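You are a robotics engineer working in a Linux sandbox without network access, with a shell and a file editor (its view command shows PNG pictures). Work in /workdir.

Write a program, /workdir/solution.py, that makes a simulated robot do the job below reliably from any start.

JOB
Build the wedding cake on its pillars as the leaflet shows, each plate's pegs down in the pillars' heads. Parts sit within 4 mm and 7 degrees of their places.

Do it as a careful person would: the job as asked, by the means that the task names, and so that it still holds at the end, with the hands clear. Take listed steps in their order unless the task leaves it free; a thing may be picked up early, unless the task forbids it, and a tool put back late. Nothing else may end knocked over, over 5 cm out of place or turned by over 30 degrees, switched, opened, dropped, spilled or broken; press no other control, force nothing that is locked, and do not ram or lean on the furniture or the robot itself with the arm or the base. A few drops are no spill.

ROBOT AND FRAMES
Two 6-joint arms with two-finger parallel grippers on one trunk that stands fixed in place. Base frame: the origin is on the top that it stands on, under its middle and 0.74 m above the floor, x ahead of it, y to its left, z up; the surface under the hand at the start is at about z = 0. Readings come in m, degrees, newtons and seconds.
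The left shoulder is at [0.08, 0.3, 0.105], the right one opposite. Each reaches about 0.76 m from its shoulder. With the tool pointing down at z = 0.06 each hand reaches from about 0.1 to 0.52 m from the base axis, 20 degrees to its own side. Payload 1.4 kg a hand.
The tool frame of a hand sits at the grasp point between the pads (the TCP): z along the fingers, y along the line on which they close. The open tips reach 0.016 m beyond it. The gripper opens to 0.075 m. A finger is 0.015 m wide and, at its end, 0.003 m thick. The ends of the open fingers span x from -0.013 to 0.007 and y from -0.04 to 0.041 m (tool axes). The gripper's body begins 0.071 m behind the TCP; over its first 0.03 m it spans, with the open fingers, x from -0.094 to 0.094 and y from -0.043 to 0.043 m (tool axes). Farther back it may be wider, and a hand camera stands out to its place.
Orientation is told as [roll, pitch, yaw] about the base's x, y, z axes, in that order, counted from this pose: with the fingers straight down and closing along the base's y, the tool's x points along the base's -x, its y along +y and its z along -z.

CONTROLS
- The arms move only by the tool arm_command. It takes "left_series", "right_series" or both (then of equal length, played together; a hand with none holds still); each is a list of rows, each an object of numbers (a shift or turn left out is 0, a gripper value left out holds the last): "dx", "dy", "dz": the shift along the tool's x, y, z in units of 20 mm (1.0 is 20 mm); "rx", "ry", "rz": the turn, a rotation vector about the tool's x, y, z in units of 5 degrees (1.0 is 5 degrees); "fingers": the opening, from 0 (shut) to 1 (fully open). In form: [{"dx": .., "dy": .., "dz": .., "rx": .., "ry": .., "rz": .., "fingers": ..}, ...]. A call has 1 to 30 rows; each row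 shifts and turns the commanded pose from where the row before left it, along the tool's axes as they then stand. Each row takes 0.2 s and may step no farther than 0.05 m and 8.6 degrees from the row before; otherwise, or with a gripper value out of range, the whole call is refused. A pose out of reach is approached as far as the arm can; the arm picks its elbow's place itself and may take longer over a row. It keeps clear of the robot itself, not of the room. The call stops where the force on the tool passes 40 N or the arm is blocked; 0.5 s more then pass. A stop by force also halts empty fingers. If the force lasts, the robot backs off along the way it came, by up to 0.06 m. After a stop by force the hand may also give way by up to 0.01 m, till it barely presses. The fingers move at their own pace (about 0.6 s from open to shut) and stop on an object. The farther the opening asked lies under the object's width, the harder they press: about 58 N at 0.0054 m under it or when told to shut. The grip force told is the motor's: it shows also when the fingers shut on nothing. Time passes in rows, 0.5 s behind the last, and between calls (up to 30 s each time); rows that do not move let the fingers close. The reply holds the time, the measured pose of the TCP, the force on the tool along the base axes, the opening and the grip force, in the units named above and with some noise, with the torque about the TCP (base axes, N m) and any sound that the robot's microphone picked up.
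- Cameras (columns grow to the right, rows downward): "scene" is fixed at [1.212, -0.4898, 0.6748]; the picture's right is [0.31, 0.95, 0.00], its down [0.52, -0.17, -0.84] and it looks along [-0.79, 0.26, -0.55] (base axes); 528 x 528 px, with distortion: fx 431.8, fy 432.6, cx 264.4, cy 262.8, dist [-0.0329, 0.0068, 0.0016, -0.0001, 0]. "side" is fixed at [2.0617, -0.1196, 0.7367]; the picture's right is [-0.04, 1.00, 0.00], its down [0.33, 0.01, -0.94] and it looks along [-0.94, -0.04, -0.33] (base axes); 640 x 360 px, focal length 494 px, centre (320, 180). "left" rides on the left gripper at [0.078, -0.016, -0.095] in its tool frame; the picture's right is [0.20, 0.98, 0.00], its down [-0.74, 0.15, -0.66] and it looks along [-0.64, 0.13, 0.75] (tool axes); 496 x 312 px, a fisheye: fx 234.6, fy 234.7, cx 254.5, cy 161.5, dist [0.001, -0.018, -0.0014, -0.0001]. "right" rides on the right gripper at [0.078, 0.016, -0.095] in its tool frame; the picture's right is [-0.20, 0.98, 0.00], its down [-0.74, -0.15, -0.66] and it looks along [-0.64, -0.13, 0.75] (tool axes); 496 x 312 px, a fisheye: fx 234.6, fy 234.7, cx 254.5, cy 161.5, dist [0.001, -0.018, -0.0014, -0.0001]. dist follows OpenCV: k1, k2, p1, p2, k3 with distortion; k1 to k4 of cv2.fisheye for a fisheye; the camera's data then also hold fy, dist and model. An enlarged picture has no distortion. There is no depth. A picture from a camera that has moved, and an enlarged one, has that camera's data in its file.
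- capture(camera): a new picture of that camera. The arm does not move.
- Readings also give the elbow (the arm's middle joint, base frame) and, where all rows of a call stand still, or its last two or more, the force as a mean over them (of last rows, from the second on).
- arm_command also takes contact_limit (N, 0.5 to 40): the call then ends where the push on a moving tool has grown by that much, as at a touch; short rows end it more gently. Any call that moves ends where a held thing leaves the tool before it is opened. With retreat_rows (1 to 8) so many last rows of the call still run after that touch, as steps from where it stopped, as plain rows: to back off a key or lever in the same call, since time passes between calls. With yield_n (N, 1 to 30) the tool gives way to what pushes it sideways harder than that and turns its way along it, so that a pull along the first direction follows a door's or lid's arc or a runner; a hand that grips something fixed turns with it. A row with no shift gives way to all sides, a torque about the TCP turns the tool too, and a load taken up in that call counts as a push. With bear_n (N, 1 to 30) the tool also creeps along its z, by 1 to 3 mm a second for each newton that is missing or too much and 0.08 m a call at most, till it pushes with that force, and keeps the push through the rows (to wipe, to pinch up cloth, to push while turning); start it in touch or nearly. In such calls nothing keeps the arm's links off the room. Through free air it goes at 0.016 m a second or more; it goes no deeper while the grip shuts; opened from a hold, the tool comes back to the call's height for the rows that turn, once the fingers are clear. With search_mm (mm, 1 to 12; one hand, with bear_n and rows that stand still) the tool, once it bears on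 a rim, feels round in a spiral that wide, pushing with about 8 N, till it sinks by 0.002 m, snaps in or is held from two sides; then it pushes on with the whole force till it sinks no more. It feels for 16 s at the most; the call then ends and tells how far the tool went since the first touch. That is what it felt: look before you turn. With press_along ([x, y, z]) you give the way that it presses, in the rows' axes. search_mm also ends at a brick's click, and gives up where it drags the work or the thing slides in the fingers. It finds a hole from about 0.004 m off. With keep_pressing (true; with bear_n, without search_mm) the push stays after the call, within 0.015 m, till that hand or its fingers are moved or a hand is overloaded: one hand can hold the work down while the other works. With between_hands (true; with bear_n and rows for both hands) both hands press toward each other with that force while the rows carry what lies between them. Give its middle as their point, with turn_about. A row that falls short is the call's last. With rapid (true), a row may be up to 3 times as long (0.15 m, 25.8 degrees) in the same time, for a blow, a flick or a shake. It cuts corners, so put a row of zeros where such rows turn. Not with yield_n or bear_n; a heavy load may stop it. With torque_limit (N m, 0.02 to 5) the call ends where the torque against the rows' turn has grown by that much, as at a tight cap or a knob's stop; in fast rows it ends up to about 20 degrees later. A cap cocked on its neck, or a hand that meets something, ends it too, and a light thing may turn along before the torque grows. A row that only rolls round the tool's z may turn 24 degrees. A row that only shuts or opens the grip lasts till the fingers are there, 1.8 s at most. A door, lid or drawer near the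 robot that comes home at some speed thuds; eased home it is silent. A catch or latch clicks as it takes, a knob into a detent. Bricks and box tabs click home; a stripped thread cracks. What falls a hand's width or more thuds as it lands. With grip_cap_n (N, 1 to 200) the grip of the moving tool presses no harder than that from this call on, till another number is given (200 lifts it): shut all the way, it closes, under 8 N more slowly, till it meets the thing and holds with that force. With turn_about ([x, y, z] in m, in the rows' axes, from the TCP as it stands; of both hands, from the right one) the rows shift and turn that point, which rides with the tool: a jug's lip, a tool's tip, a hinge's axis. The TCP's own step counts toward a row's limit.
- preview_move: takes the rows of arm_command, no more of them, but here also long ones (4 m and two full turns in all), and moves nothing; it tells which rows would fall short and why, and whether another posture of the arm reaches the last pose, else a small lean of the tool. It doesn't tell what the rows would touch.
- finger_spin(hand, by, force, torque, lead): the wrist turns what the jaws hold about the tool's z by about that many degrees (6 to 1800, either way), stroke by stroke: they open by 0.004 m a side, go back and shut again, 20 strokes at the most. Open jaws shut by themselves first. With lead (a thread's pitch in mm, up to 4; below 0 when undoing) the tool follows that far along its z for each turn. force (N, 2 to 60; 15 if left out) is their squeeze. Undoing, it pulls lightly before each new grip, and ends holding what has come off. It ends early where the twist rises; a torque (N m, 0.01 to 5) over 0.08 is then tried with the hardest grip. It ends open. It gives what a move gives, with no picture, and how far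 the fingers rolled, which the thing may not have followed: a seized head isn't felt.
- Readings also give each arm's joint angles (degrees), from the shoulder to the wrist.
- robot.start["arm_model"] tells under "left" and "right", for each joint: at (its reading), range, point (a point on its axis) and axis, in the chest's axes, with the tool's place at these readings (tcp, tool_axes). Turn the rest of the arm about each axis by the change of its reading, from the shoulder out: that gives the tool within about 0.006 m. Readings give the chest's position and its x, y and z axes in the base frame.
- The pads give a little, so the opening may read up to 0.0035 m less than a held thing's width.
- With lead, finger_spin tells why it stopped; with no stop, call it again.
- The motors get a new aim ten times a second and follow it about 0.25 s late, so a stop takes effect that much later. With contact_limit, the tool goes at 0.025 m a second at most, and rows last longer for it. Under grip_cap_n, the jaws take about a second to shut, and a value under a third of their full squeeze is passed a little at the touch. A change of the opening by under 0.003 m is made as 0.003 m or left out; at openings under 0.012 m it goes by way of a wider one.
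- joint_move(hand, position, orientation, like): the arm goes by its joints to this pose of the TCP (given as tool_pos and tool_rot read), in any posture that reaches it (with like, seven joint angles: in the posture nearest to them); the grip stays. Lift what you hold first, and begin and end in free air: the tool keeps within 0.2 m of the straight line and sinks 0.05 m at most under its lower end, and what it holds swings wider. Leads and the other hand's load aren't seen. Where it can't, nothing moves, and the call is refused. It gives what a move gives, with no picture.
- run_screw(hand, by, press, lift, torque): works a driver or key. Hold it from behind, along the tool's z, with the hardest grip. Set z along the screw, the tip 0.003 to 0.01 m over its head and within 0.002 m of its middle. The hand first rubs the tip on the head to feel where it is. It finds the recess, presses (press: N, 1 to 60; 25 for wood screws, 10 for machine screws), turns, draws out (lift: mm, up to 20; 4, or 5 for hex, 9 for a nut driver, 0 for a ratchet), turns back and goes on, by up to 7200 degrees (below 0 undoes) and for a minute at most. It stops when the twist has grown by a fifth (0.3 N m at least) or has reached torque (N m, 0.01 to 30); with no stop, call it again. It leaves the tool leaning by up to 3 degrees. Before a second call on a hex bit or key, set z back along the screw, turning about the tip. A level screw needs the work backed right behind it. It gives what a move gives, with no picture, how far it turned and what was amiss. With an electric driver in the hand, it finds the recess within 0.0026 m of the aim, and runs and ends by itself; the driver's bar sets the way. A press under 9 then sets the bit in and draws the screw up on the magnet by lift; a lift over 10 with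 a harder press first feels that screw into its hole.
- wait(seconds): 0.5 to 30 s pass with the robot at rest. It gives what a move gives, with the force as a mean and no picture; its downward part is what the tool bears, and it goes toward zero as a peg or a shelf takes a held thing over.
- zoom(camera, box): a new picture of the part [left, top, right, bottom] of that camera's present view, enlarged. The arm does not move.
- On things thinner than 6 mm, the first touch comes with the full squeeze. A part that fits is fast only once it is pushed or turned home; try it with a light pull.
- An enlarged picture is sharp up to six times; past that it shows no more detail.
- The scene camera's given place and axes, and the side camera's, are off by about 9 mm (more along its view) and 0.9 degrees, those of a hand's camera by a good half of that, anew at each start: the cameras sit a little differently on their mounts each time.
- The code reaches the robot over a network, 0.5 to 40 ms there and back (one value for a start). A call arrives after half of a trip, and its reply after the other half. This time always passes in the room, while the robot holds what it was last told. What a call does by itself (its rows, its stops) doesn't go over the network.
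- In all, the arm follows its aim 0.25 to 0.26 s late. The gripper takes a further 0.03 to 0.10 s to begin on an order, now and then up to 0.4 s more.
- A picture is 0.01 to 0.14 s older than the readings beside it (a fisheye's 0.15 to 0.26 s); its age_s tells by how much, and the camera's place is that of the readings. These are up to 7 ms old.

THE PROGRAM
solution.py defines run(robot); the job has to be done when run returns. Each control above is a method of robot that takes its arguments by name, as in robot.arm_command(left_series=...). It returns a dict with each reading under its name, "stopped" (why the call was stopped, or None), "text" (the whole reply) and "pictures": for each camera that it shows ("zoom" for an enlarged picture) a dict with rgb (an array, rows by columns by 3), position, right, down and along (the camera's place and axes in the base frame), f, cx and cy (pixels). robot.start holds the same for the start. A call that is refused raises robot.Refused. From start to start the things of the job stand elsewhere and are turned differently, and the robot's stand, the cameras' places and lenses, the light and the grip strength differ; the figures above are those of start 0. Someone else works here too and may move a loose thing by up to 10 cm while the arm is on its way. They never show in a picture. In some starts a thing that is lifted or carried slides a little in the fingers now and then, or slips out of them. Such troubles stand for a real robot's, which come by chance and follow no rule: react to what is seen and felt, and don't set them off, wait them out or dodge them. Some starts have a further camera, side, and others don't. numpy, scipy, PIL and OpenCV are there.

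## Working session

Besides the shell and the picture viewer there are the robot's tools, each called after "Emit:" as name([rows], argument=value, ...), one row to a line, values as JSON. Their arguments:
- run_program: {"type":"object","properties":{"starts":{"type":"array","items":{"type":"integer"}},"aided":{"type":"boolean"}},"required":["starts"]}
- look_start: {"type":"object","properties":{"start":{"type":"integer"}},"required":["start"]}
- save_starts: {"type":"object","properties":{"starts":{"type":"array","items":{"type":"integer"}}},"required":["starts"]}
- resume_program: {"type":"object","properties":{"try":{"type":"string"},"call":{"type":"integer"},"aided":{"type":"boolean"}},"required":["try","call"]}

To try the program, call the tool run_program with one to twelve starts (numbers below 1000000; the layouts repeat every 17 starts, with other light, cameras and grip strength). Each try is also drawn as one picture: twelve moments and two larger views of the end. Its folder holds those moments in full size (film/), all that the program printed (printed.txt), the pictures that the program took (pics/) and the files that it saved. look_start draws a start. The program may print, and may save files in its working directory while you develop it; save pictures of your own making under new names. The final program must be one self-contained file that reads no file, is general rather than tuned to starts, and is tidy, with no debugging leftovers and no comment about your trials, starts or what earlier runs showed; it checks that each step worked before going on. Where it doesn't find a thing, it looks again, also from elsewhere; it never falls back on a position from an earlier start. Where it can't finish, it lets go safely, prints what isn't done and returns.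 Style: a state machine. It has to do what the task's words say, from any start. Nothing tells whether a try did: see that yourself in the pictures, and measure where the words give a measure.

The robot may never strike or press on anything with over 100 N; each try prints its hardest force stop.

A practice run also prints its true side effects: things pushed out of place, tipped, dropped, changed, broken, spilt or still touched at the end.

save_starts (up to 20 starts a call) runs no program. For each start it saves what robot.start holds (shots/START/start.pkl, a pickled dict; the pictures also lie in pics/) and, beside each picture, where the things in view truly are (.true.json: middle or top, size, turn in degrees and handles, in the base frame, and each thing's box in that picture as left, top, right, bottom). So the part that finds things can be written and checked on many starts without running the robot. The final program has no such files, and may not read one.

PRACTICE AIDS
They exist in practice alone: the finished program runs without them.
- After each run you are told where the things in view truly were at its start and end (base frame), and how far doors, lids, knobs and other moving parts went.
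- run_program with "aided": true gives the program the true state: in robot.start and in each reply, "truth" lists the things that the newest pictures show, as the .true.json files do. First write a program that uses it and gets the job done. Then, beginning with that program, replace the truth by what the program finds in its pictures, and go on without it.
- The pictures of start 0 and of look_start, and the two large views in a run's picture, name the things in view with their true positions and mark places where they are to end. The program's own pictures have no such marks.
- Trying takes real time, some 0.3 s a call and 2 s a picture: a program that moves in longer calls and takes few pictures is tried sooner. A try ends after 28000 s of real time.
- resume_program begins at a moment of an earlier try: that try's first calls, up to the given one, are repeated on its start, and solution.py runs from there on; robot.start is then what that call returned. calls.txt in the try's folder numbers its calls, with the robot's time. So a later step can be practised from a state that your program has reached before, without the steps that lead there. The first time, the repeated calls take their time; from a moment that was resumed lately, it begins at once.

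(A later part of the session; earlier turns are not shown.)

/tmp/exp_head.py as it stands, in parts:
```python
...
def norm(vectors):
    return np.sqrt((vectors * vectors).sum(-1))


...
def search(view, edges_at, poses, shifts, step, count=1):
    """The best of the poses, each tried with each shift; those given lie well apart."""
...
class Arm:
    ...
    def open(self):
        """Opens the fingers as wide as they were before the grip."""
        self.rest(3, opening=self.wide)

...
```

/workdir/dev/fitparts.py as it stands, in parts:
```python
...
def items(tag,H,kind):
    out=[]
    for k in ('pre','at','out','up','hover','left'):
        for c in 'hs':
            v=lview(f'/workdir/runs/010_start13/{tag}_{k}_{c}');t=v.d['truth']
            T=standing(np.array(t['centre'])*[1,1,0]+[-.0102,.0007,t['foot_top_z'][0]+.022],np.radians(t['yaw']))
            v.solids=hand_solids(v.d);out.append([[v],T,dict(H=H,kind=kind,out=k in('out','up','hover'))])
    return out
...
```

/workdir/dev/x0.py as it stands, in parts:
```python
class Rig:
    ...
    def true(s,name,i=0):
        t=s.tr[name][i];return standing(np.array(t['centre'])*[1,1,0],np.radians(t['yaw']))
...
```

```bash
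cd /workdir; grep -n "== seat 4" -A75 runs/025_start1000/log.txt | cut -c1-215 | head -90
```

```text
465:== seat 4 t 451.4 cpu 71
466-    SEATCOST 2.2 tilt 89.8 grip [ 55.4 -66.   13.3] yaw 40.0 lean 90.15 0.0
467-    route left 1 [-26.  21. 126. -60. 150. -89.]
468-      play7  left t 453.4 p [356.2 -23.8 174.8] read-cmd [ 0.4 -1.2 -6.4] [1.4  1.94 0.23] F [4.0, -2.3, -4.8] T [0.28, 0.08, 0.06] w 0.0048 58.4 
469-      play2  left t 454.3 p [356.1 -22.2 167.4] read-cmd [ 0.3 -0.4 -5.1] [1.29 1.36 0.18] F [0.3, -0.4, -2.0] T [0.29, 0.04, 0.01] w 0.0048 59.0 
470-      play1  left t 455.0 p [356.1 -22.3 166.4] read-cmd [ 0.4  0.1 -5. ] [1.3  1.16 0.14] F [1.1, -0.9, -2.2] T [0.21, -0.04, 0.03] w 0.0048 59.3 
471-      play1  left t 455.8 p [355.4 -22.5 165.5] read-cmd [-0.1  0.4 -5.7] [1.27 1.09 0.01] F [1.8, -1.0, -4.1] T [0.25, 0.01, 0.05] w 0.0048 58.9 
472-      play1  left t 456.5 p [355.4 -22.7 166.3] read-cmd [-0.6  0.5 -5.4] [ 0.91  1.34 -0.12] F [-0.4, -0.6, -1.1] T [0.31, 0.0, 0.08] w 0.0048 58.7 
473-      play1  left t 457.2 p [355.4 -22.7 166.2] read-cmd [-0.6  0.5 -5.5] [ 0.91  1.34 -0.12] F [0.9, -0.4, -1.3] T [0.31, 0.03, 0.05] w 0.0048 58.7 
474-   082_seat_bottom_tier_left s=0.72 n=781 sh=0.95 [ 363.5 -109.7    0.9] yaw 144.2 lean 0.19 d [ 2.6 -0.2  0.7] [ 0.38 -0.25  0.57] TRUE [-11.   6.   1.] yaw 144.0 tilt 0 
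475-   083_seat_middle_tier_left s=0.82 n=222 sh=0.88 [ 360.1 -107.9  153.4] yaw 143.8 lean 0.62 d [-0.4  0.9 -0.4] [0.78 0.27 0.38] TRUE [-11.   5.   1.] yaw 143.0 tilt 1 inhand [ 0.3 13.4 85.2]
476-      play3  left t 458.7 p [358.5 -23.4 147.9] read-cmd [-0.4  2.2 -4.4] [ 1.15  1.98 -0.08] F [-3.4, 1.5, -1.3] T [0.28, 0.06, 0.0] w 0.0048 59.0 
477-      play1  left t 459.5 p [358.  -25.1 147.5] read-cmd [-0.3  1.8 -3.7] [ 1.39  1.52 -0.14] F [-1.5, 1.8, -2.6] T [0.22, -0.02, 0.05] w 0.0048 58.9 
478-      play1  left t 460.2 p [357.9 -25.8 145.5] read-cmd [-0.3  0.9 -4.9] [ 1.2   1.4  -0.31] F [-1.4, 1.8, -1.1] T [0.24, 0.01, 0.01] w 0.0048 59.1 
479-      play1  left t 460.9 p [358.4 -24.7 145.4] read-cmd [ 0.3  1.1 -6. ] [ 1.23  1.27 -0.33] F [-2.4, 0.8, -1.8] T [0.28, 0.03, 0.06] w 0.0048 59.0 
480-      play1  left t 461.6 p [358.5 -24.8 145.3] read-cmd [ 0.4  1.  -6. ] [ 1.14  1.26 -0.34] F [-1.7, 1.5, -2.3] T [0.29, 0.03, 0.0] w 0.0048 58.4 
481-   084_seat_bottom_tier_left s=0.79 n=665 sh=0.80 [ 363.3 -110.2    0.5] yaw 144.1 lean 0.19 d [-0.2 -0.5 -0.4] [ 0.02  0.02 -0.12] TRUE [-11.   6.   1.] yaw 144.0 tilt 0 
482-   085_seat_middle_tier_left s=0.84 n=222 sh=0.88 [ 363.9 -110.2  132.7] yaw 144.1 lean 0.33 d [ 0.1 -0.2 -0.1] [ 0.05  0.01 -0.05] TRUE [-10.   5.   1.] yaw 144.0 tilt 1 inhand [ 0.2 13.5 85.4]
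483-      play1  left t 462.8 p [356.9 -25.1 142.1] read-cmd [-0.5  1.1 -5.1] [ 1.33  1.58 -0.03] F [1.3, 0.8, -2.4] T [0.28, 0.02, -0.04] w 0.0048 58.0 
484-      play1  left t 463.5 p [358.1 -25.  141. ] read-cmd [ 0.1  1.3 -5.5] [1.19 1.38 0.16] F [-2.3, 0.2, -1.6] T [0.26, 0.02, 0.03] w 0.0048 59.4 
485-      play1  left t 464.2 p [358.2 -25.5 137.3] read-cmd [ 0.5  1.  -4.4] [1.22 1.39 0.06] F [1.5, -0.2, -1.0] T [0.32, 0.07, 0.05] w 0.0048 59.1 
486-      play1  left t 464.9 p [358.3 -25.5 137.2] read-cmd [ 1.1  0.6 -3.5] [ 1.23  1.39 -0.02] F [-0.1, 0.7, -1.9] T [0.31, 0.04, 0.01] w 0.0048 58.8 
487-      play2  left t 465.9 p [357.5 -25.8 131.1] read-cmd [ 0.8  0.  -3.6] [ 1.25  1.39 -0.12] F [0.7, 0.3, -1.8] T [0.34, 0.06, 0.04] w 0.0048 59.0 
488-      play1  left t 466.6 p [357.4 -24.8 130.8] read-cmd [ 0.6  0.4 -4. ] [ 1.27  1.39 -0.2 ] F [3.2, -1.6, -4.0] T [0.27, 0.08, 0.08] w 0.0048 58.7 
489-      play3  left t 467.7 p [356.8 -24.7 130.9] read-cmd [0.  0.5 0. ] [0.48 0.24 0.14] F [4.3, -2.3, -4.6] T [0.07, -0.03, -0.05] w 0.0048 59.2 
490-      play3 24 left t 469.1 p [357.  -24.4 131.7] read-cmd [0.2 0.8 0.8] [ 0.21 -0.08  0.12] F [0.1, 0.3, -1.1] T [0.01, -0.02, -0.01] w 0.0237 0.1 
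491-      play5  left t 470.6 p [352.7  24.6 132.2] read-cmd [-1.  -0.   1.8] [-0.09 -0.02  0.2 ] F [2.9, -2.2, -2.4] T [-0.02, 0.0, -0.01] w 0.0237 0.0 
492-== check 4 t 470.6 cpu 72
493-      play1  left t 471.3 p [352.7  24.6 132.1] read-cmd [-1.  -0.   1.7] [-0.09 -0.02  0.3 ] F [3.1, -1.1, -1.1] T [0.03, 0.0, 0.04] w 0.0237 0.1 
494-   086_check_bottom_tier_left s=0.75 n=551 sh=0.84 [ 363.6 -109.7   -0.3] yaw 144.2 lean 0.20 d [ 0.3  0.5 -0.8] [0.03 0.16 0.15] TRUE [-10.   6.  -0.] yaw 144.0 tilt 0 
495-   087_check_middle_tier_left s=0.78 n=238 sh=0.90 [ 363.8 -109.2  116.2] yaw 144.4 lean 0.75 d [ 0.7  1.4 -1.4] [0.58 0.23 0.28] TRUE [-10.   5.  -0.] yaw 144.0 tilt 0 
496-== survey 5 t 471.3 cpu 72
497-    route left 1 [  0. -20.  70.  65.  90.   0.]
498-      play22  left t 476.7 p [328.8 302.3 415.5] read-cmd [0.6 0.6 1.8] [-0.3  -0.   -0.03] F [-1.7, 0.8, -5.1] T [0.06, -0.17, -0.06] w 0.0237 0.1 
499-== choose 5 t 476.7 cpu 73
500-== pick 5 t 476.7 cpu 73
501-    PICK right 3.1 hold (0.032, 0) spin 280.0 tilt 40.0 loose False
502-    route right 1 [58. 18. 88. 35. 90.  0.]
503-      play17 38 right t 481.8 p [293.1 107.8 133.7] read-cmd [-1.8  0.7  0.8] [ 0.11 -0.06 -0.06] F [1.6, 1.2, 2.8] T [-0.05, 0.02, 0.01] w 0.0384 0.2 
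504-      play1  right t 482.9 p [295.6 106.5 131.9] read-cmd [-1.2  0.2 -0.2] [ 0.13 -0.07 -0.33] F [-1.5, -2.8, -1.3] T [0.0, 0.0, -0.03] w 0.0384 0.1 
505-      play1  right t 483.6 p [296.  108.5 133.4] read-cmd [-0.2  1.7  0.3] [ 0.23 -0.13 -0.31] F [-1.6, -3.0, -1.0] T [0.02, -0.04, -0.04] w 0.0384 0.2 
506-      play1  right t 484.4 p [295.2 107.5 131.7] read-cmd [-0.1  2.  -1. ] [ 0.14 -0.07 -0.25] F [0.9, 1.9, 0.3] T [-0.01, 0.01, -0.03] w 0.0384 0.0 
507-      play1  right t 485.1 p [295.8 107.5 132.6] read-cmd [ 0.7  2.4 -1.3] [ 0.18 -0.09 -0.33] F [-0.6, -0.5, -0.9] T [0.01, -0.01, -0.05] w 0.0384 0.2 
508-      play1  right t 485.8 p [295.8 107.5 132.7] read-cmd [ 0.7  2.4 -1.2] [ 0.18 -0.09 -0.33] F [-0.1, -0.3, -1.5] T [0.0, -0.04, -0.01] w 0.0384 0.0 
509-   088_pick_pillar_block_right s=0.83 n=414 sh=0.54 [230.4 126.8   1.2] yaw 136.4 lean 0.46 d [ 0.  -0.1  0.8] [0.   0.03 0.12] TRUE [-11.   5.  20.] yaw 136.0 tilt 0 
510-      play4  right t 487.4 p [294.5 105.9 103.1] read-cmd [0.2 1.2 0.2] [ 0.2  -0.13 -0.41] F [-0.1, -0.6, 1.4] T [-0.02, 0.03, 0.0] w 0.0384 0.1 
511-      play1  right t 488.1 p [295.4 108.2 101.6] read-cmd [ 0.5  2.3 -0. ] [ 0.12 -0.11 -0.17] F [-3.6, -5.2, -2.2] T [0.01, 0.01, -0.11] w 0.0384 0.1 
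512-      play1  right t 488.8 p [295.2 107.  100.2] read-cmd [ 0.6  2.1 -1.6] [-0.01 -0.04 -0.02] F [1.7, 2.2, 1.8] T [-0.03, 0.01, -0.01] w 0.0384 0.0 
513-      play1  right t 489.6 p [295.3 106.8 101.1] read-cmd [ 0.8  1.8 -2.1] [-0.12  0.01  0.14] F [-0.2, 0.0, -0.7] T [0.03, 0.01, -0.01] w 0.0384 0.0 
514-      play1  right t 490.3 p [295.4 106.8 101.1] read-cmd [ 0.9  1.8 -2.1] [-0.12  0.01  0.14] F [0.6, 0.8, -1.9] T [0.0, -0.03, -0.01] w 0.0384 0.1 
515-   089_pick_pillar_block_right s=0.86 n=426 sh=0.55 [230.6 126.9   1.1] yaw 136.3 lean 0.45 d [ 0.2  0.1 -0.1] [-0.11 -0.02 -0.12] TRUE [-11.   5.  20.] yaw 136.0 tilt 0 
516-      play1  right t 491.4 p [294.8 108.   96.8] read-cmd [0.6 2.5 1.1] [-0.07  0.05  0.07] F [2.1, 1.8, 2.6] T [-0.05, 0.03, 0.01] w 0.0384 0.1 
517-      play1  right t 492.1 p [295.  105.7  92.5] read-cmd [ 0.4  0.9 -0.4] [-0.29  0.24 -0.07] F [1.7, 2.6, 0.6] T [-0.05, 0.05, 0.02] w 0.0384 0.0 
518-      play3  right t 493.2 p [295.3 106.6  77. ] read-cmd [0.4 0.2 0.9] [ 0.18  0.01 -0.13] F [-3.6, -4.7, 0.2] T [-0.08, 0.02, -0.03] w 0.0384 0.0 
519-      play1  right t 493.9 p [295.1 108.1  76. ] read-cmd [0.3 1.1 1. ] [ 0.13 -0.   -0.14] F [-1.3, -4.2, -1.5] T [0.02, 0.03, 0.01] w 0.0384 0.1 
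520-      play2  right t 494.9 p [294.1 107.8  64.7] read-cmd [-0.8  1.6  2. ] [ 0.14 -0.03 -0.07] F [1.1, 0.9, 1.2] T [-0.01, 0.03, 0.05] w 0.0384 0.1 
521-      play1  right t 495.6 p [295.2 107.1  62.4] read-cmd [-0.7  1.4  0.7] [ 0.06  0.01 -0.21] F [-0.3, -0.3, 1.5] T [-0.04, 0.07, -0.02] w 0.0384 0.0 
522-      play1  right t 496.3 p [295.3 107.1  62.4] read-cmd [-0.7  1.3 -0.5] [-0.    0.03 -0.3 ] F [0.4, -0.1, 1.0] T [-0.03, 0.02, 0.01] w 0.0384 0.0 
523-      play1  right t 497.1 p [296.  107.2  63.1] read-cmd [ 0.1  1.2 -1. ] [ 0.03 -0.   -0.39] F [-1.6, -1.2, -0.9] T [0.03, 0.03, -0.03] w 0.0384 0.1 
524-      play6 0 right t 499.8 p [296.8 107.4  64.1] read-cmd [0.9 1.4 0. ] [ 0.11 -0.05 -0.19] F [0.3, -1.2, 0.8] T [-0.01, -0.02, -0.02] w 0.0219 15.8 
525-      play5  right t 501.3 p [294.3 107.6  92.2] read-cmd [-0.1  1.7 -1.4] [ 0.12 -0.08  0.08] F [0.6, -0.1, -0.6] T [0.04, -0.01, -0.01] w 0.0219 16.0 
526-      play5  right t 502.8 p [294.6 108.  133.4] read-cmd [-0.8  2.4 -1.6] [0.08 0.01 0.02] F [-0.1, -0.3, -2.6] T [0.04, -0.02, 0.02] w 0.0219 16.5 
527-      play1  right t 503.6 p [294.5 108.2 133.3] read-cmd [-0.9  2.6 -1.7] [0.08 0.01 0.02] F [0.4, 0.8, -1.5] T [-0.01, -0.01, 0.05] w 0.0219 16.8 
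528-   090_pick_short_pillar_right s=0.83 n=144 sh=0.92 [292.4 107.6 101.2] yaw 56.1 lean 0.24 d [-0.1 -0.3  0.3] [ 0.33 -0.39 -0.  ] TRUE [-14.   6.   1.] yaw -44.0 tilt 0 inhand [21.7  1.2 23.7]
529-== seat 5 t 503.6 cpu 75
530-    SEATCOST 1.5 tilt 39.599999999999994 grip [ 1.6 -1.3 32.1] yaw 180.0 lean 140.37 -120.0
531-    route right 2 [27. -5. 80. 66. 91.  1.]
532-      play22  right t 509.4 p [ 345.  -136.8  275.7] read-cmd [-0.   2.8 -2. ] [ 0.23 -0.18 -0.09] F [1.4, 1.9, 1.4] T [0.01, 0.0, -0.03] w 0.0207 17.7 
533-      play2  right t 510.3 p [ 344.1 -140.5  263.5] read-cmd [-1.   1.8 -1.1] [-0.13  0.14 -0.33] F [1.6, 0.6, 1.3] T [0.01, 0.04, 0.0] w 0.0207 17.2 
534-      play1  right t 511.0 p [ 345.1 -140.4  262.3] read-cmd [-0.8  1.  -1.7] [ 0.01  0.1  -0.21] F [-2.6, -0.1, -1.8] T [-0.04, 0.04, -0.06] w 0.0207 17.2 
535-      play1  right t 511.8 p [ 344.6 -139.9  262.6] read-cmd [-1.3  0.7 -1.7] [-0.04  0.11 -0.13] F [0.7, 0.2, 1.1] T [-0.01, 0.01, 0.01] w 0.0207 17.5 
536-      play1  right t 512.5 p [ 345.6 -139.5  262.8] read-cmd [-0.7  0.7 -1.7] [-0.    0.16  0.09] F [-2.0, 0.5, -2.0] T [-0.06, 0.02, -0.01] w 0.0207 17.3 
537-      play1  right t 513.2 p [ 345.6 -139.5  262.8] read-cmd [-0.7  0.7 -1.7] [-0.    0.16  0.09] F [-1.5, -0.8, -3.0] T [0.01, 0.0, 0.03] w 0.0207 17.3 
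538-   091_seat_middle_tier_right s=0.81 n=325 sh=0.86 [ 361.8 -109.5  115.9] yaw 143.8 lean 0.17 d [-1.4  0.1 -1. ] [-0.78  0.2  -0.43] TRUE [-12.   6.  -1.] yaw 144.0 tilt 0 
539-   092_seat_short_pillar_right s=0.84 n=174 sh=0.89 [ 340.8 -140.9  230.1] yaw 24.4 lean 3.53 d [-2.9 -2.3 -0.6] [ 1.31 -2.9  -0.04] TRUE [-13.   5.   0.] yaw -89.0 tilt 4 inhand [24.8  0.3 21.9]
540-      play3  right t 514.8 p [ 349.  -133.9  243.7] read-cmd [-0.3  1.  -0.3] [ 0.18  0.05 -0.07] F [-2.2, -3.4, -5.2] T [0.04, -0.08, 0.03] w 0.0207 17.4 
```

```bash
cd /workdir; cat > /tmp/offs.py <<'E'
import re,glob,numpy as np
def P(l):
    m=re.search(r'\[\s*([-\d.]+)\s+([-\d.]+)\s+([-\d.]+)\s*\] yaw',l); t=re.search(r'TRUE \[\s*([-\d.]+)\s+([-\d.]+)\s+([-\d.]+)\s*\]',l)
    if not m or not t: return None
    return np.array(list(map(float,m.groups()))),np.array(list(map(float,t.groups())))
for f in sorted(glob.glob('/workdir/runs/0[12]*/log.txt')):
    L=open(f).read().split('\n')
    for i,l in enumerate(L):
        if re.search(r'_check_(middle|top)_tier_left',l) and i and re.search(r'_check_(bottom|middle)_tier_left',L[i-1]):
            a,b=P(L[i-1]),P(l)
            if not a or not b: continue
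            # retreat direction
            ps=[np.array(list(map(float,re.search(r'p \[\s*([-\d.]+)\s+([-\d.]+)\s+([-\d.]+)',x).groups()))) for x in L[i-8:i] if 'play' in x and 'left' in x]
            d=(ps[0]-b[0])[:2]; d/=np.linalg.norm(d)
            seen=(b[0]-a[0])[:2]; true=((b[0]-b[1])-(a[0]-a[1]))[:2]
            n=np.array([-d[1],d[0]])
            print(f.split('/')[-2],'mid' if 'middle' in l else 'top','hand dir',d.round(1),'seen',seen.round(1),'true',true.round(1),' to-hand seen %.1f true %.1f  side seen %.1f true %.1f'%(seen@d,true@d,seen@n,true@n))
E
python3 /tmp/offs.py | sort -k2,2 -s
```

```text
012_start13 mid hand dir [-0.3  1. ] seen [-1.  2.] true [-1.  2.]  to-hand seen 2.2 true 2.2  side seen 0.4 true 0.4
013_start1 mid hand dir [0.2 1. ] seen [0.3 0. ] true [1.3 1. ]  to-hand seen 0.0 true 1.2  side seen -0.3 true -1.1
013_start16 mid hand dir [0. 1.] seen [-0.6 -3.5] true [ 0.4 -1.5]  to-hand seen -3.5 true -1.5  side seen 0.5 true -0.5
013_start2 mid hand dir [-0.7  0.7] seen [ 1.7 -2.1] true [ 1.7 -1.1]  to-hand seen -2.7 true -2.0  side seen 0.3 true -0.4
017_start17 mid hand dir [0.1 1. ] seen [-0.1 -0.4] true [-0.1 -0.4]  to-hand seen -0.4 true -0.4  side seen 0.1 true 0.1
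017_start18 mid hand dir [0.2 1. ] seen [1.7 0.2] true [1.7 2.2]  to-hand seen 0.5 true 2.5  side seen -1.6 true -1.2
017_start19 mid hand dir [0. 1.] seen [-0.4 -1.3] true [-1.4 -1.3]  to-hand seen -1.3 true -1.3  side seen 0.4 true 1.4
017_start20 mid hand dir [0.1 1. ] seen [-0.6 -0.6] true [-0.6  0.4]  to-hand seen -0.6 true 0.4  side seen 0.6 true 0.6
017_start21 mid hand dir [-0.1  1. ] seen [1.8 0.8] true [0.8 1.8]  to-hand seen 0.7 true 1.7  side seen -1.9 true -0.9
017_start22 mid hand dir [-0.2  1. ] seen [-0.6  0. ] true [-1.6  1. ]  to-hand seen 0.1 true 1.3  side seen 0.6 true 1.3
017_start23 mid hand dir [0.2 1. ] seen [0.8 0.8] true [0.8 0.8]  to-hand seen 0.9 true 0.9  side seen -0.6 true -0.6
017_start24 mid hand dir [-0.8  0.6] seen [ 0.2 -0.5] true [-1.8  0.5]  to-hand seen -0.5 true 1.7  side seen 0.3 true 0.7
017_start25 mid hand dir [-0.6  0.8] seen [-0.3 -3.1] true [-1.3 -3.1]  to-hand seen -2.2 true -1.5  side seen 2.2 true 3.0
017_start26 mid hand dir [0.1 1. ] seen [-0.7  0.2] true [ 0.3 -0.8]  to-hand seen 0.1 true -0.7  side seen 0.7 true -0.4
017_start27 mid hand dir [0.1 1. ] seen [0.8 0.1] true [-0.2  0.1]  to-hand seen 0.2 true 0.1  side seen -0.8 true 0.2
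017_start28 mid hand dir [0.1 1. ] seen [-0.5  0.3] true [-0.5  1.3]  to-hand seen 0.2 true 1.2  side seen 0.5 true 0.7
018_start34 mid hand dir [0.1 1. ] seen [ 0.6 -0.7] true [1.6 0.3]  to-hand seen -0.6 true 0.5  side seen -0.7 true -1.6
018_start35 mid hand dir [0.1 1. ] seen [1.6 1.1] true [1.6 2.1]  to-hand seen 1.3 true 2.3  side seen -1.4 true -1.3
018_start37 mid hand dir [0.1 1. ] seen [0.7 0.9] true [1.7 0.9]  to-hand seen 0.9 true 1.0  side seen -0.6 true -1.6
018_start39 mid hand dir [-0.2  1. ] seen [-0.2 -0.4] true [-1.2  1.6]  to-hand seen -0.3 true 1.8  side seen 0.3 true 0.8
018_start40 mid hand dir [0.2 1. ] seen [-0.1 -1.3] true [0.9 1.7]  to-hand seen -1.3 true 1.8  side seen -0.1 true -0.6
018_start41 mid hand dir [0.2 1. ] seen [ 1.2 -0.3] true [2.2 1.7]  to-hand seen -0.1 true 2.0  side seen -1.2 true -1.9
018_start42 mid hand dir [-0.7  0.7] seen [-2.1 -0.3] true [-2.1 -0.3]  to-hand seen 1.4 true 1.4  side seen 1.6 true 1.6
018_start43 mid hand dir [0.1 1. ] seen [0.9 0. ] true [1.9 0. ]  to-hand seen 0.1 true 0.2  side seen -0.9 true -1.9
021_start46 mid hand dir [-0.6  0.8] seen [-1.  -2.1] true [-2.  -1.1]  to-hand seen -1.0 true 0.4  side seen 2.1 true 2.3
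021_start58 mid hand dir [-0.1  1. ] seen [ 1.1 -0.5] true [2.1 0.5]  to-hand seen -0.6 true 0.4  side seen -1.1 true -2.1
021_start59 mid hand dir [0.1 1. ] seen [ 0.1 -1.1] true [ 0.1 -1.1]  to-hand seen -1.1 true -1.1  side seen -0.2 true -0.2
021_start60 mid hand dir [0. 1.] seen [-0.3 -0.9] true [0.7 1.1]  to-hand seen -0.9 true 1.1  side seen 0.3 true -0.7
021_start61 mid hand dir [0.1 1. ] seen [0.8 0. ] true [-0.2  1. ]  to-hand seen 0.1 true 1.0  side seen -0.8 true 0.3
021_start62 mid hand dir [0.1 1. ] seen [-1.  -0.4] true [ 0.  -0.4]  to-hand seen -0.5 true -0.4  side seen 0.9 true -0.1
021_start64 mid hand dir [-0.8  0.6] seen [-1.1 -0.6] true [-2.1 -0.6]  to-hand seen 0.5 true 1.3  side seen 1.1 true 1.7
022_start59 mid hand dir [0.1 1. ] seen [-0.4 -1. ] true [0.6 0. ]  to-hand seen -1.0 true 0.1  side seen 0.3 true -0.6
022_start64 mid hand dir [0.1 1. ] seen [ 1.4 -0.1] true [ 2.4 -1.1]  to-hand seen 0.0 true -0.9  side seen -1.4 true -2.5
022_start72 mid hand dir [-0.1  1. ] seen [-0.6 -0.1] true [-1.6 -0.1]  to-hand seen -0.1 true 0.0  side seen 0.6 true 1.6
022_start77 mid hand dir [0.1 1. ] seen [-0.3  0.2] true [0.7 0.2]  to-hand seen 0.2 true 0.3  side seen 0.3 true -0.7
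022_start78 mid hand dir [0.1 1. ] seen [ 1.2 -0.7] true [1.2 0.3]  to-hand seen -0.6 true 0.4  side seen -1.3 true -1.2
022_start79 mid hand dir [0.1 1. ] seen [0.1 0.6] true [0.1 0.6]  to-hand seen 0.6 true 0.6  side seen -0.0 true -0.0
023_start70 mid hand dir [0. 1.] seen [1.4 0.7] true [0.4 0.7]  to-hand seen 0.7 true 0.7  side seen -1.4 true -0.4
023_start77 mid hand dir [0.1 1. ] seen [-0.2  0. ] true [0.8 0. ]  to-hand seen -0.0 true 0.1  side seen 0.2 true -0.8
023_start79 mid hand dir [0.2 1. ] seen [0.2 0.2] true [0.2 1.2]  to-hand seen 0.2 true 1.2  side seen -0.2 true -0.0
025_start1000 mid hand dir [-0.1  1. ] seen [0.2 0.5] true [0.2 1.5]  to-hand seen 0.5 true 1.5  side seen -0.2 true -0.3
026_start88 mid hand dir [0.1 1. ] seen [ 0.9 -0.8] true [0.9 0.2]  to-hand seen -0.7 true 0.3  side seen -1.0 true -0.9
026_start89 mid hand dir [-0.1  1. ] seen [-0.8 -0.1] true [-0.8 -0.1]  to-hand seen -0.0 true -0.0  side seen 0.8 true 0.8
026_start97 mid hand dir [-0.8  0.6] seen [0.  0.6] true [0.  1.6]  to-hand seen 0.4 true 1.0  side seen -0.5 true -1.2
026_start99 mid hand dir [-0.1  1. ] seen [-0.7  0. ] true [-0.7  1. ]  to-hand seen 0.0 true 1.0  side seen 0.7 true 0.6
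012_start13 top hand dir [-0.9  0.4] seen [2.4 0.4] true [-0.6  1.4]  to-hand seen -2.0 true 1.1  side seen -1.3 true -1.0
013_start16 top hand dir [-0.9  0.5] seen [ 0.  -0.7] true [-2.   1.3]  to-hand seen -0.4 true 2.4  side seen 0.6 true -0.1
017_start17 top hand dir [-0.7  0.7] seen [-1.1 -0.2] true [-2.1 -0.2]  to-hand seen 0.6 true 1.2  side seen 1.0 true 1.7
017_start18 top hand dir [-0.7  0.7] seen [-1.3  0. ] true [-2.3  0. ]  to-hand seen 1.0 true 1.7  side seen 0.9 true 1.5
017_start19 top hand dir [-0.9  0.4] seen [2.8 1.1] true [0.8 2.1]  to-hand seen -2.2 true 0.0  side seen -2.1 true -2.2
017_start20 top hand dir [-0.7  0.7] seen [ 0.4 -1.7] true [-0.6  0.3]  to-hand seen -1.5 true 0.6  side seen 0.9 true 0.2
017_start21 top hand dir [-0.8  0.6] seen [-0.1 -0.5] true [-1.1  0.5]  to-hand seen -0.2 true 1.2  side seen 0.5 true 0.2
017_start23 top hand dir [-1.   0.2] seen [2.  1.4] true [0.  2.4]  to-hand seen -1.7 true 0.5  side seen -1.8 true -2.4
017_start24 top hand dir [0.3 1. ] seen [ 0.6 -0.7] true [2.6 0.3]  to-hand seen -0.5 true 1.1  side seen -0.8 true -2.4
017_start25 top hand dir [-0.6  0.8] seen [ 1.8 -2.2] true [ 0.8 -1.2]  to-hand seen -2.8 true -1.4  side seen -0.0 true 0.1
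017_start26 top hand dir [0.2 1. ] seen [ 0.3 -0.4] true [1.3 0.6]  to-hand seen -0.3 true 0.8  side seen -0.4 true -1.2
017_start27 top hand dir [-0.8  0.6] seen [0.1 0.5] true [0.1 0.5]  to-hand seen 0.2 true 0.2  side seen -0.5 true -0.5
017_start28 top hand dir [-0.7  0.7] seen [-0.1 -1.1] true [-1.1 -0.1]  to-hand seen -0.8 true 0.7  side seen 0.8 true 0.9
018_start34 top hand dir [-0.7  0.8] seen [-0.7  0.3] true [-0.7  0.3]  to-hand seen 0.7 true 0.7  side seen 0.3 true 0.3
018_start35 top hand dir [-0.8  0.7] seen [-0.6  0.2] true [-0.6  1.2]  to-hand seen 0.6 true 1.2  side seen 0.2 true -0.5
018_start37 top hand dir [-0.7  0.7] seen [-0.9  0.4] true [-1.9  1.4]  to-hand seen 0.9 true 2.3  side seen 0.4 true 0.4
018_start39 top hand dir [-0.9  0.5] seen [ 1.5 -0.8] true [-0.5 -0.8]  to-hand seen -1.7 true 0.1  side seen -0.0 true 0.9
018_start40 top hand dir [-0.8  0.6] seen [2.6 0. ] true [0.6 1. ]  to-hand seen -2.0 true 0.2  side seen -1.7 true -1.2
018_start41 top hand dir [-0.8  0.6] seen [-0.4  0.5] true [-2.4  1.5]  to-hand seen 0.6 true 2.8  side seen -0.1 true 0.4
018_start42 top hand dir [-0.8  0.6] seen [-0.5 -0.6] true [-1.5 -0.6]  to-hand seen 0.0 true 0.8  side seen 0.8 true 1.4
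018_start43 top hand dir [-0.9  0.5] seen [3.8 0.7] true [1.8 1.7]  to-hand seen -3.0 true -0.8  side seen -2.4 true -2.3
021_start46 top hand dir [-0.9  0.5] seen [0.4 0. ] true [-0.6  0. ]  to-hand seen -0.4 true 0.5  side seen -0.2 true 0.3
021_start58 top hand dir [0.3 0.9] seen [-0.1  0.1] true [-1.1  0.1]  to-hand seen 0.1 true -0.3  side seen 0.1 true 1.1
021_start60 top hand dir [-0.8  0.7] seen [ 0.7 -0.6] true [-0.3  0.4]  to-hand seen -0.9 true 0.5  side seen -0.0 true -0.1
021_start61 top hand dir [-0.9  0.4] seen [-0.3 -1.3] true [-0.3 -0.3]  to-hand seen -0.3 true 0.1  side seen 1.3 true 0.4
021_start62 top hand dir [-0.8  0.6] seen [-0.6 -0.7] true [-1.6 -0.7]  to-hand seen 0.0 true 0.8  side seen 0.9 true 1.5
022_start59 top hand dir [-0.8  0.6] seen [ 0.8 -0.3] true [-0.2  0.7]  to-hand seen -0.8 true 0.6  side seen -0.3 true -0.4
022_start64 top hand dir [-0.8  0.6] seen [ 1.5 -0.3] true [0.5 0.7]  to-hand seen -1.4 true 0.0  side seen -0.7 true -0.9
022_start72 top hand dir [0. 1.] seen [-3.6 -6.4] true [ 0.4 -0.4]  to-hand seen -6.6 true -0.4  side seen 3.3 true -0.4
022_start72 top hand dir [-0.6  0.8] seen [0.9 0.4] true [0.9 1.4]  to-hand seen -0.2 true 0.5  side seen -1.0 true -1.6
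022_start72 top hand dir [-0.6  0.8] seen [1.5 0.1] true [0.5 1.1]  to-hand seen -0.9 true 0.6  side seen -1.2 true -1.1
022_start72 top hand dir [-0.9  0.4] seen [ 0.1 -0.9] true [-0.9  0.1]  to-hand seen -0.5 true 0.9  side seen 0.8 true 0.3
022_start77 top hand dir [-0.8  0.7] seen [ 1.4 -0.4] true [0.4 1.6]  to-hand seen -1.3 true 0.7  side seen -0.6 true -1.5
022_start78 top hand dir [-0.9  0.4] seen [-0.8  0.1] true [-2.8  0.1]  to-hand seen 0.8 true 2.6  side seen 0.2 true 0.9
022_start79 top hand dir [-0.8  0.6] seen [ 1.1 -0.2] true [-0.9  0.8]  to-hand seen -1.0 true 1.2  side seen -0.5 true -0.1
023_start70 top hand dir [-0.9  0.4] seen [2.1 0.9] true [-1.9  0.9]  to-hand seen -1.6 true 2.1  side seen -1.6 true -0.1
023_start77 top hand dir [-0.8  0.6] seen [1. 0.] true [0. 2.]  to-hand seen -0.8 true 1.3  side seen -0.6 true -1.5
023_start79 top hand dir [-0.8  0.6] seen [-0.4 -1.7] true [-1.4 -0.7]  to-hand seen -0.8 true 0.6  side seen 1.6 true 1.4
025_start1000 top hand dir [-0.9  0.5] seen [ 0.9 -1.3] true [-1.1 -0.3]  to-hand seen -1.4 true 0.8  side seen 0.8 true 0.8
026_start88 top hand dir [-0.8  0.6] seen [1.1 0. ] true [-0.9  2. ]  to-hand seen -0.9 true 1.9  side seen -0.6 true -1.1
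026_start89 top hand dir [-1.   0.2] seen [ 3.2 -0.2] true [ 2.2 -0.2]  to-hand seen -3.2 true -2.2  side seen -0.5 true -0.3
026_start97 top hand dir [-0.9  0.5] seen [ 1.5 -0.3] true [-1.5 -0.3]  to-hand seen -1.5 true 1.2  side seen -0.5 true 1.0
026_start99 top hand dir [-0.9  0.5] seen [ 1.8 -0.3] true [-1.2  1.7]  to-hand seen -1.7 true 1.9  side seen -0.6 true -0.9
```

```bash
cd /workdir; cat > /tmp/offs2.py <<'E'
import re,glob,numpy as np
def P(l):
    m=re.search(r'\[\s*([-\d.]+)\s+([-\d.]+)\s+([-\d.]+)\s*\] yaw',l); t=re.search(r'TRUE \[\s*([-\d.]+)\s+([-\d.]+)\s+([-\d.]+)\s*\]',l)
    if not m or not t: return None
    return np.array(list(map(float,m.groups()))),np.array(list(map(float,t.groups())))
def p(x): return np.array(list(map(float,re.search(r'p \[\s*([-\d.]+)\s+([-\d.]+)\s+([-\d.]+)',x).groups())))
R={'mid':[],'top':[]}
for f in sorted(glob.glob('/workdir/runs/0[12]*/log.txt')):
    L=open(f).read().split('\n')
    for i,l in enumerate(L):
        if re.search(r'_check_(middle|top)_tier_left',l) and i and re.search(r'_check_(bottom|middle)_tier_left',L[i-1]):
            a,b=P(L[i-1]),P(l)
            if not a or not b: continue
            js=[j for j in range(i-22,i) if re.search(r'_seat_(middle|top)_tier_left',L[j]) and 'inhand' in L[j]]
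            if not js: continue
            j=js[-1]; c,h=P(L[j-1]),P(L[j])
            if not c or not h: continue
            p0=p(L[j-2]); wanted=(p0+c[0]-h[0])[:2]
            pl=[x for x in L[j+1:i] if 'play' in x]
            k=[n for n,x in enumerate(pl) if re.search(r'play3 2\d left',x)]
            if not k: continue
            k=k[0]; low,rel,op=(p(pl[k+n])[:2]-wanted for n in (-2,-1,0))
            d=(p0-b[0])[:2]; d/=np.linalg.norm(d); n=np.array([-d[1],d[0]]); M=np.array([d,n])
            vis=(h[1]-c[1])[:2]  # seen offset minus true offset at line-up
            seen=(b[0]-a[0])[:2]; true=((b[0]-b[1])-(a[0]-a[1]))[:2]
            R['mid' if 'middle' in l else 'top'].append([M@v for v in (low,rel,op,-vis,seen,true)])
np.set_printoptions(precision=2,suppress=True,linewidth=200)
for k,v in R.items():
    v=np.array(v); print(k,len(v),'cols: lowered, relaxed, opened, -visbias, seen, true')
    for ax,nm in enumerate(('to-hand','side')):
        x=v[:,:,ax]; print(' ',nm,'mean',x.mean(0),'sd',x.std(0),'corr w true',np.array([np.corrcoef(x[:,c],x[:,5])[0,1] for c in range(6)]))
        A=np.c_[x[:,0],x[:,1]-x[:,0],x[:,3],np.ones(len(x))]; w=np.linalg.lstsq(A,x[:,5],rcond=None)[0]; print('     fit low, relax-low, bias, 1:',w,'res',(A@w-x[:,5]).std().round(2))
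E
python3 /tmp/offs2.py
```

```text
mid 45 cols: lowered, relaxed, opened, -visbias, seen, true
  to-hand mean [-0.15 -0.13 -0.18  0.66 -0.19  0.57] sd [0.44 0.79 0.85 0.72 1.   1.06] corr w true [0.13 0.2  0.23 0.11 0.67 1.  ]
     fit low, relax-low, bias, 1: [0.37 0.23 0.19 0.49] res 1.03
  side mean [ 0.78  0.96  0.97 -0.38 -0.05 -0.16] sd [2.63 2.6  2.63 0.93 0.94 1.2 ] corr w true [0.14 0.18 0.14 0.24 0.82 1.  ]
     fit low, relax-low, bias, 1: [ 0.11  0.39  0.38 -0.17] res 1.11
top 41 cols: lowered, relaxed, opened, -visbias, seen, true
  to-hand mean [-0.79 -0.55 -0.56  1.3  -0.96  0.79] sd [0.79 1.14 1.21 0.73 1.43 0.97] corr w true [0.4  0.65 0.61 0.38 0.55 1.  ]
     fit low, relax-low, bias, 1: [0.46 0.66 0.54 0.29] res 0.62
  side mean [ 1.15  1.19  1.2  -0.09 -0.12 -0.12] sd [3.99 3.99 3.98 0.67 0.97 1.14] corr w true [0.1  0.16 0.16 0.34 0.76 1.  ]
     fit low, relax-low, bias, 1: [ 0.03  0.66  0.58 -0.13] res 0.98
```

```bash
cd /workdir; python3 /tmp/offs.py > /tmp/offs.txt; cat > /tmp/offs3.py <<'E'
import re,numpy as np
D={}
for l in open('/tmp/offs.txt'):
    r,k=l.split()[:2]; v=[np.array(list(map(float,x.split()))) for x in re.findall(r'\[([^\]]*)\]',l)]
    D.setdefault(r,{})[k]=v
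D=[d for d in D.values() if len(d)==2]; print(len(D))
for g in (0.6,0.9):
  for b,k in ((0,0),(0.8,0),(0,1),(0.8,1),(0.8,0.7),(1.2,1)):
    T=[];U=[]
    for d in D:
        dm,sm,tm=d['mid']; dt,st,tt=d['top']
        e=-g*b*dm; s=(sm+e+b*dm)*k; s=s*min(1,1.5/max(np.linalg.norm(s),1e-6))
        top=tt-g*(b*dt+s); T.append(tm+e+top); U.append(top)
    n=np.linalg.norm(T,axis=1); u=np.linalg.norm(U,axis=1)
    print(g,b,k,'total rms %.2f max3'%np.sqrt((n**2).mean()),np.sort(n)[-3:].round(1),' top-mid rms %.2f max %.1f'%(np.sqrt((u**2).mean()),u.max()))
E
python3 /tmp/offs3.py
```

```text
40
0.6 0 0 total rms 2.36 max3 [3.8 4.1 4.3]  top-mid rms 1.71 max 2.8
0.6 0.8 0 total rms 2.07 max3 [3.4 4.2 5.1]  top-mid rms 1.54 max 2.7
0.6 0 1 total rms 2.24 max3 [3.5 3.6 3.8]  top-mid rms 1.92 max 3.6
0.6 0.8 1 total rms 1.85 max3 [3.1 3.6 4.2]  top-mid rms 1.70 max 3.2
0.6 0.8 0.7 total rms 1.86 max3 [3.  3.8 4.2]  top-mid rms 1.65 max 3.1
0.6 1.2 1 total rms 1.85 max3 [3.1 3.7 4.6]  top-mid rms 1.67 max 3.5
0.9 0 0 total rms 2.36 max3 [3.8 4.1 4.3]  top-mid rms 1.71 max 2.8
0.9 0.8 0 total rms 2.05 max3 [3.7 4.3 5.5]  top-mid rms 1.51 max 2.9
0.9 0 1 total rms 2.24 max3 [3.4 3.7 4.2]  top-mid rms 2.09 max 3.9
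0.9 0.8 1 total rms 1.81 max3 [3.3 3.5 4.1]  top-mid rms 1.84 max 3.7
0.9 0.8 0.7 total rms 1.79 max3 [3.1 3.7 4.1]  top-mid rms 1.72 max 3.4
0.9 1.2 1 total rms 1.94 max3 [3.7 3.7 4.8]  top-mid rms 1.83 max 4.0
```

```bash
cd /workdir; cat > /tmp/offs3.py <<'E'
import re,numpy as np
D={}
for l in open('/tmp/offs.txt'):
    r,k=l.split()[:2]; v=[np.array(list(map(float,x.split()))) for x in re.findall(r'\[([^\]]*)\]',l)]
    D.setdefault(r,{})[k]=v
D=[d for d in D.values() if len(d)==2]
g=0.75
for mode in ('raw','side','corr'):
  for bm,bt,k in ((0,0,1),(0.8,0.8,.7),(0.8,0.8,1),(0.6,1.2,.7),(1,1,.7),(0,1.5,.7)):
    T=[];U=[]
    for d in D:
        dm,sm,tm=d['mid']; dt,st,tt=d['top']
        e=-g*bm*dm; s=sm+e
        if mode=='side': s=s-dm*(s@dm)
        if mode=='corr': s=s+0.8*dm
        s=s*k; s=s*min(1,1.5/max(np.linalg.norm(s),1e-6))
        top=tt-g*(bt*dt+s); T.append(tm+e+top); U.append(top)
    n=np.linalg.norm(T,axis=1); u=np.linalg.norm(U,axis=1)
    print(mode,bm,bt,k,'total rms %.2f max3'%np.sqrt((n**2).mean()),np.sort(n)[-3:].round(1),' top-mid rms %.2f max %.1f'%(np.sqrt((u**2).mean()),u.max()))
E
python3 /tmp/offs3.py; sed -n 60,131p src/a_geom.py
```

```text
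raw 0 0 1 total rms 2.23 max3 [3.5 3.6 4. ]  top-mid rms 2.00 max 3.8
raw 0.8 0.8 0.7 total rms 1.90 max3 [3.4 3.9 4.1]  top-mid rms 1.75 max 3.3
raw 0.8 0.8 1 total rms 1.92 max3 [3.5 3.8 4.1]  top-mid rms 1.85 max 3.4
raw 0.6 1.2 0.7 total rms 1.90 max3 [3.4 4.1 4.3]  top-mid rms 1.67 max 3.5
raw 1 1 0.7 total rms 1.88 max3 [3.3 4.  4.4]  top-mid rms 1.73 max 3.3
raw 0 1.5 0.7 total rms 1.95 max3 [3.7 4.1 4.4]  top-mid rms 1.66 max 3.8
side 0 0 1 total rms 2.30 max3 [3.6 3.6 3.9]  top-mid rms 1.98 max 3.7
side 0.8 0.8 0.7 total rms 1.94 max3 [2.9 3.8 4.7]  top-mid rms 1.68 max 3.2
side 0.8 0.8 1 total rms 1.94 max3 [2.8 3.6 4.7]  top-mid rms 1.77 max 3.4
side 0.6 1.2 0.7 total rms 1.96 max3 [3.1 4.1 4.9]  top-mid rms 1.65 max 3.5
side 1 1 0.7 total rms 1.93 max3 [3.1 3.9 5. ]  top-mid rms 1.66 max 3.4
side 0 1.5 0.7 total rms 2.05 max3 [3.5 4.4 4.7]  top-mid rms 1.67 max 3.8
corr 0 0 1 total rms 2.00 max3 [3.2 3.2 3.4]  top-mid rms 1.90 max 3.8
corr 0.8 0.8 0.7 total rms 1.81 max3 [3.  3.8 4.2]  top-mid rms 1.68 max 3.3
corr 0.8 0.8 1 total rms 1.82 max3 [3.2 3.6 4.2]  top-mid rms 1.76 max 3.4
corr 0.6 1.2 0.7 total rms 1.83 max3 [3.2 4.  4.3]  top-mid rms 1.66 max 3.6
corr 1 1 0.7 total rms 1.81 max3 [3.1 3.9 4.4]  top-mid rms 1.66 max 3.4
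corr 0 1.5 0.7 total rms 1.88 max3 [3.3 4.2 4.3]  top-mid rms 1.73 max 3.9
def apply(pose, points):
    return points @ np.swapaxes(pose[..., :3, :3], -1, -2) + pose[..., None, :3, 3]


def origin(pose):
    return pose[..., :3, 3]


def yaw_of(pose):
    return np.arctan2(pose[..., 1, 0], pose[..., 0, 0])


def lean_of(pose):
    return np.arccos(np.clip(pose[2, 2], -1, 1))


def toppled(pose):
    return lean_of(pose) > 12 * DEG


def standing(position, yaw=0.0):
    return frame(position) @ turn(Z, yaw)


def pointing(azimuth, tilt, roll=0.0):
    """Tool orientation with the fingers `tilt` off straight down, towards `azimuth`."""
    return turn(Z, azimuth) @ turn(Y, np.pi - tilt) @ turn(Z, roll)


def raised(pose, height):
    return frame(np.multiply.outer(height, Z)) @ pose


def lowest(poses, points):
    return apply(poses, points)[..., 2].min(-1)


def heading_of(tool):
    return unit(tool[..., :3, 2] * [1, 1, 0])


def backed(tool, by):
    """The tool's pose drawn back level along the fingers' heading."""
    return frame(-np.asarray(by)[..., None] * heading_of(tool)) @ tool


def apart(pose, other):
    """The distance and the angle between two poses."""
    step = untwist(inv(pose) @ other)
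    return norm(step[3:]), norm(step[:3])


def wrap(angle, period=2 * np.pi):
    return (angle + period / 2) % period - period / 2


def radial(angles):
    return np.stack([np.cos(angles), np.sin(angles), np.zeros_like(angles)], -1)


def norm(vectors):
    return np.sqrt((vectors * vectors).sum(-1))


def unit(vectors):
    return vectors / (norm(vectors)[..., None] + 1e-12)


def grid(*axes):
    """All combinations of the values, one array for each axis."""
    return np.array(list(itertools.product(*axes)), float).T
```

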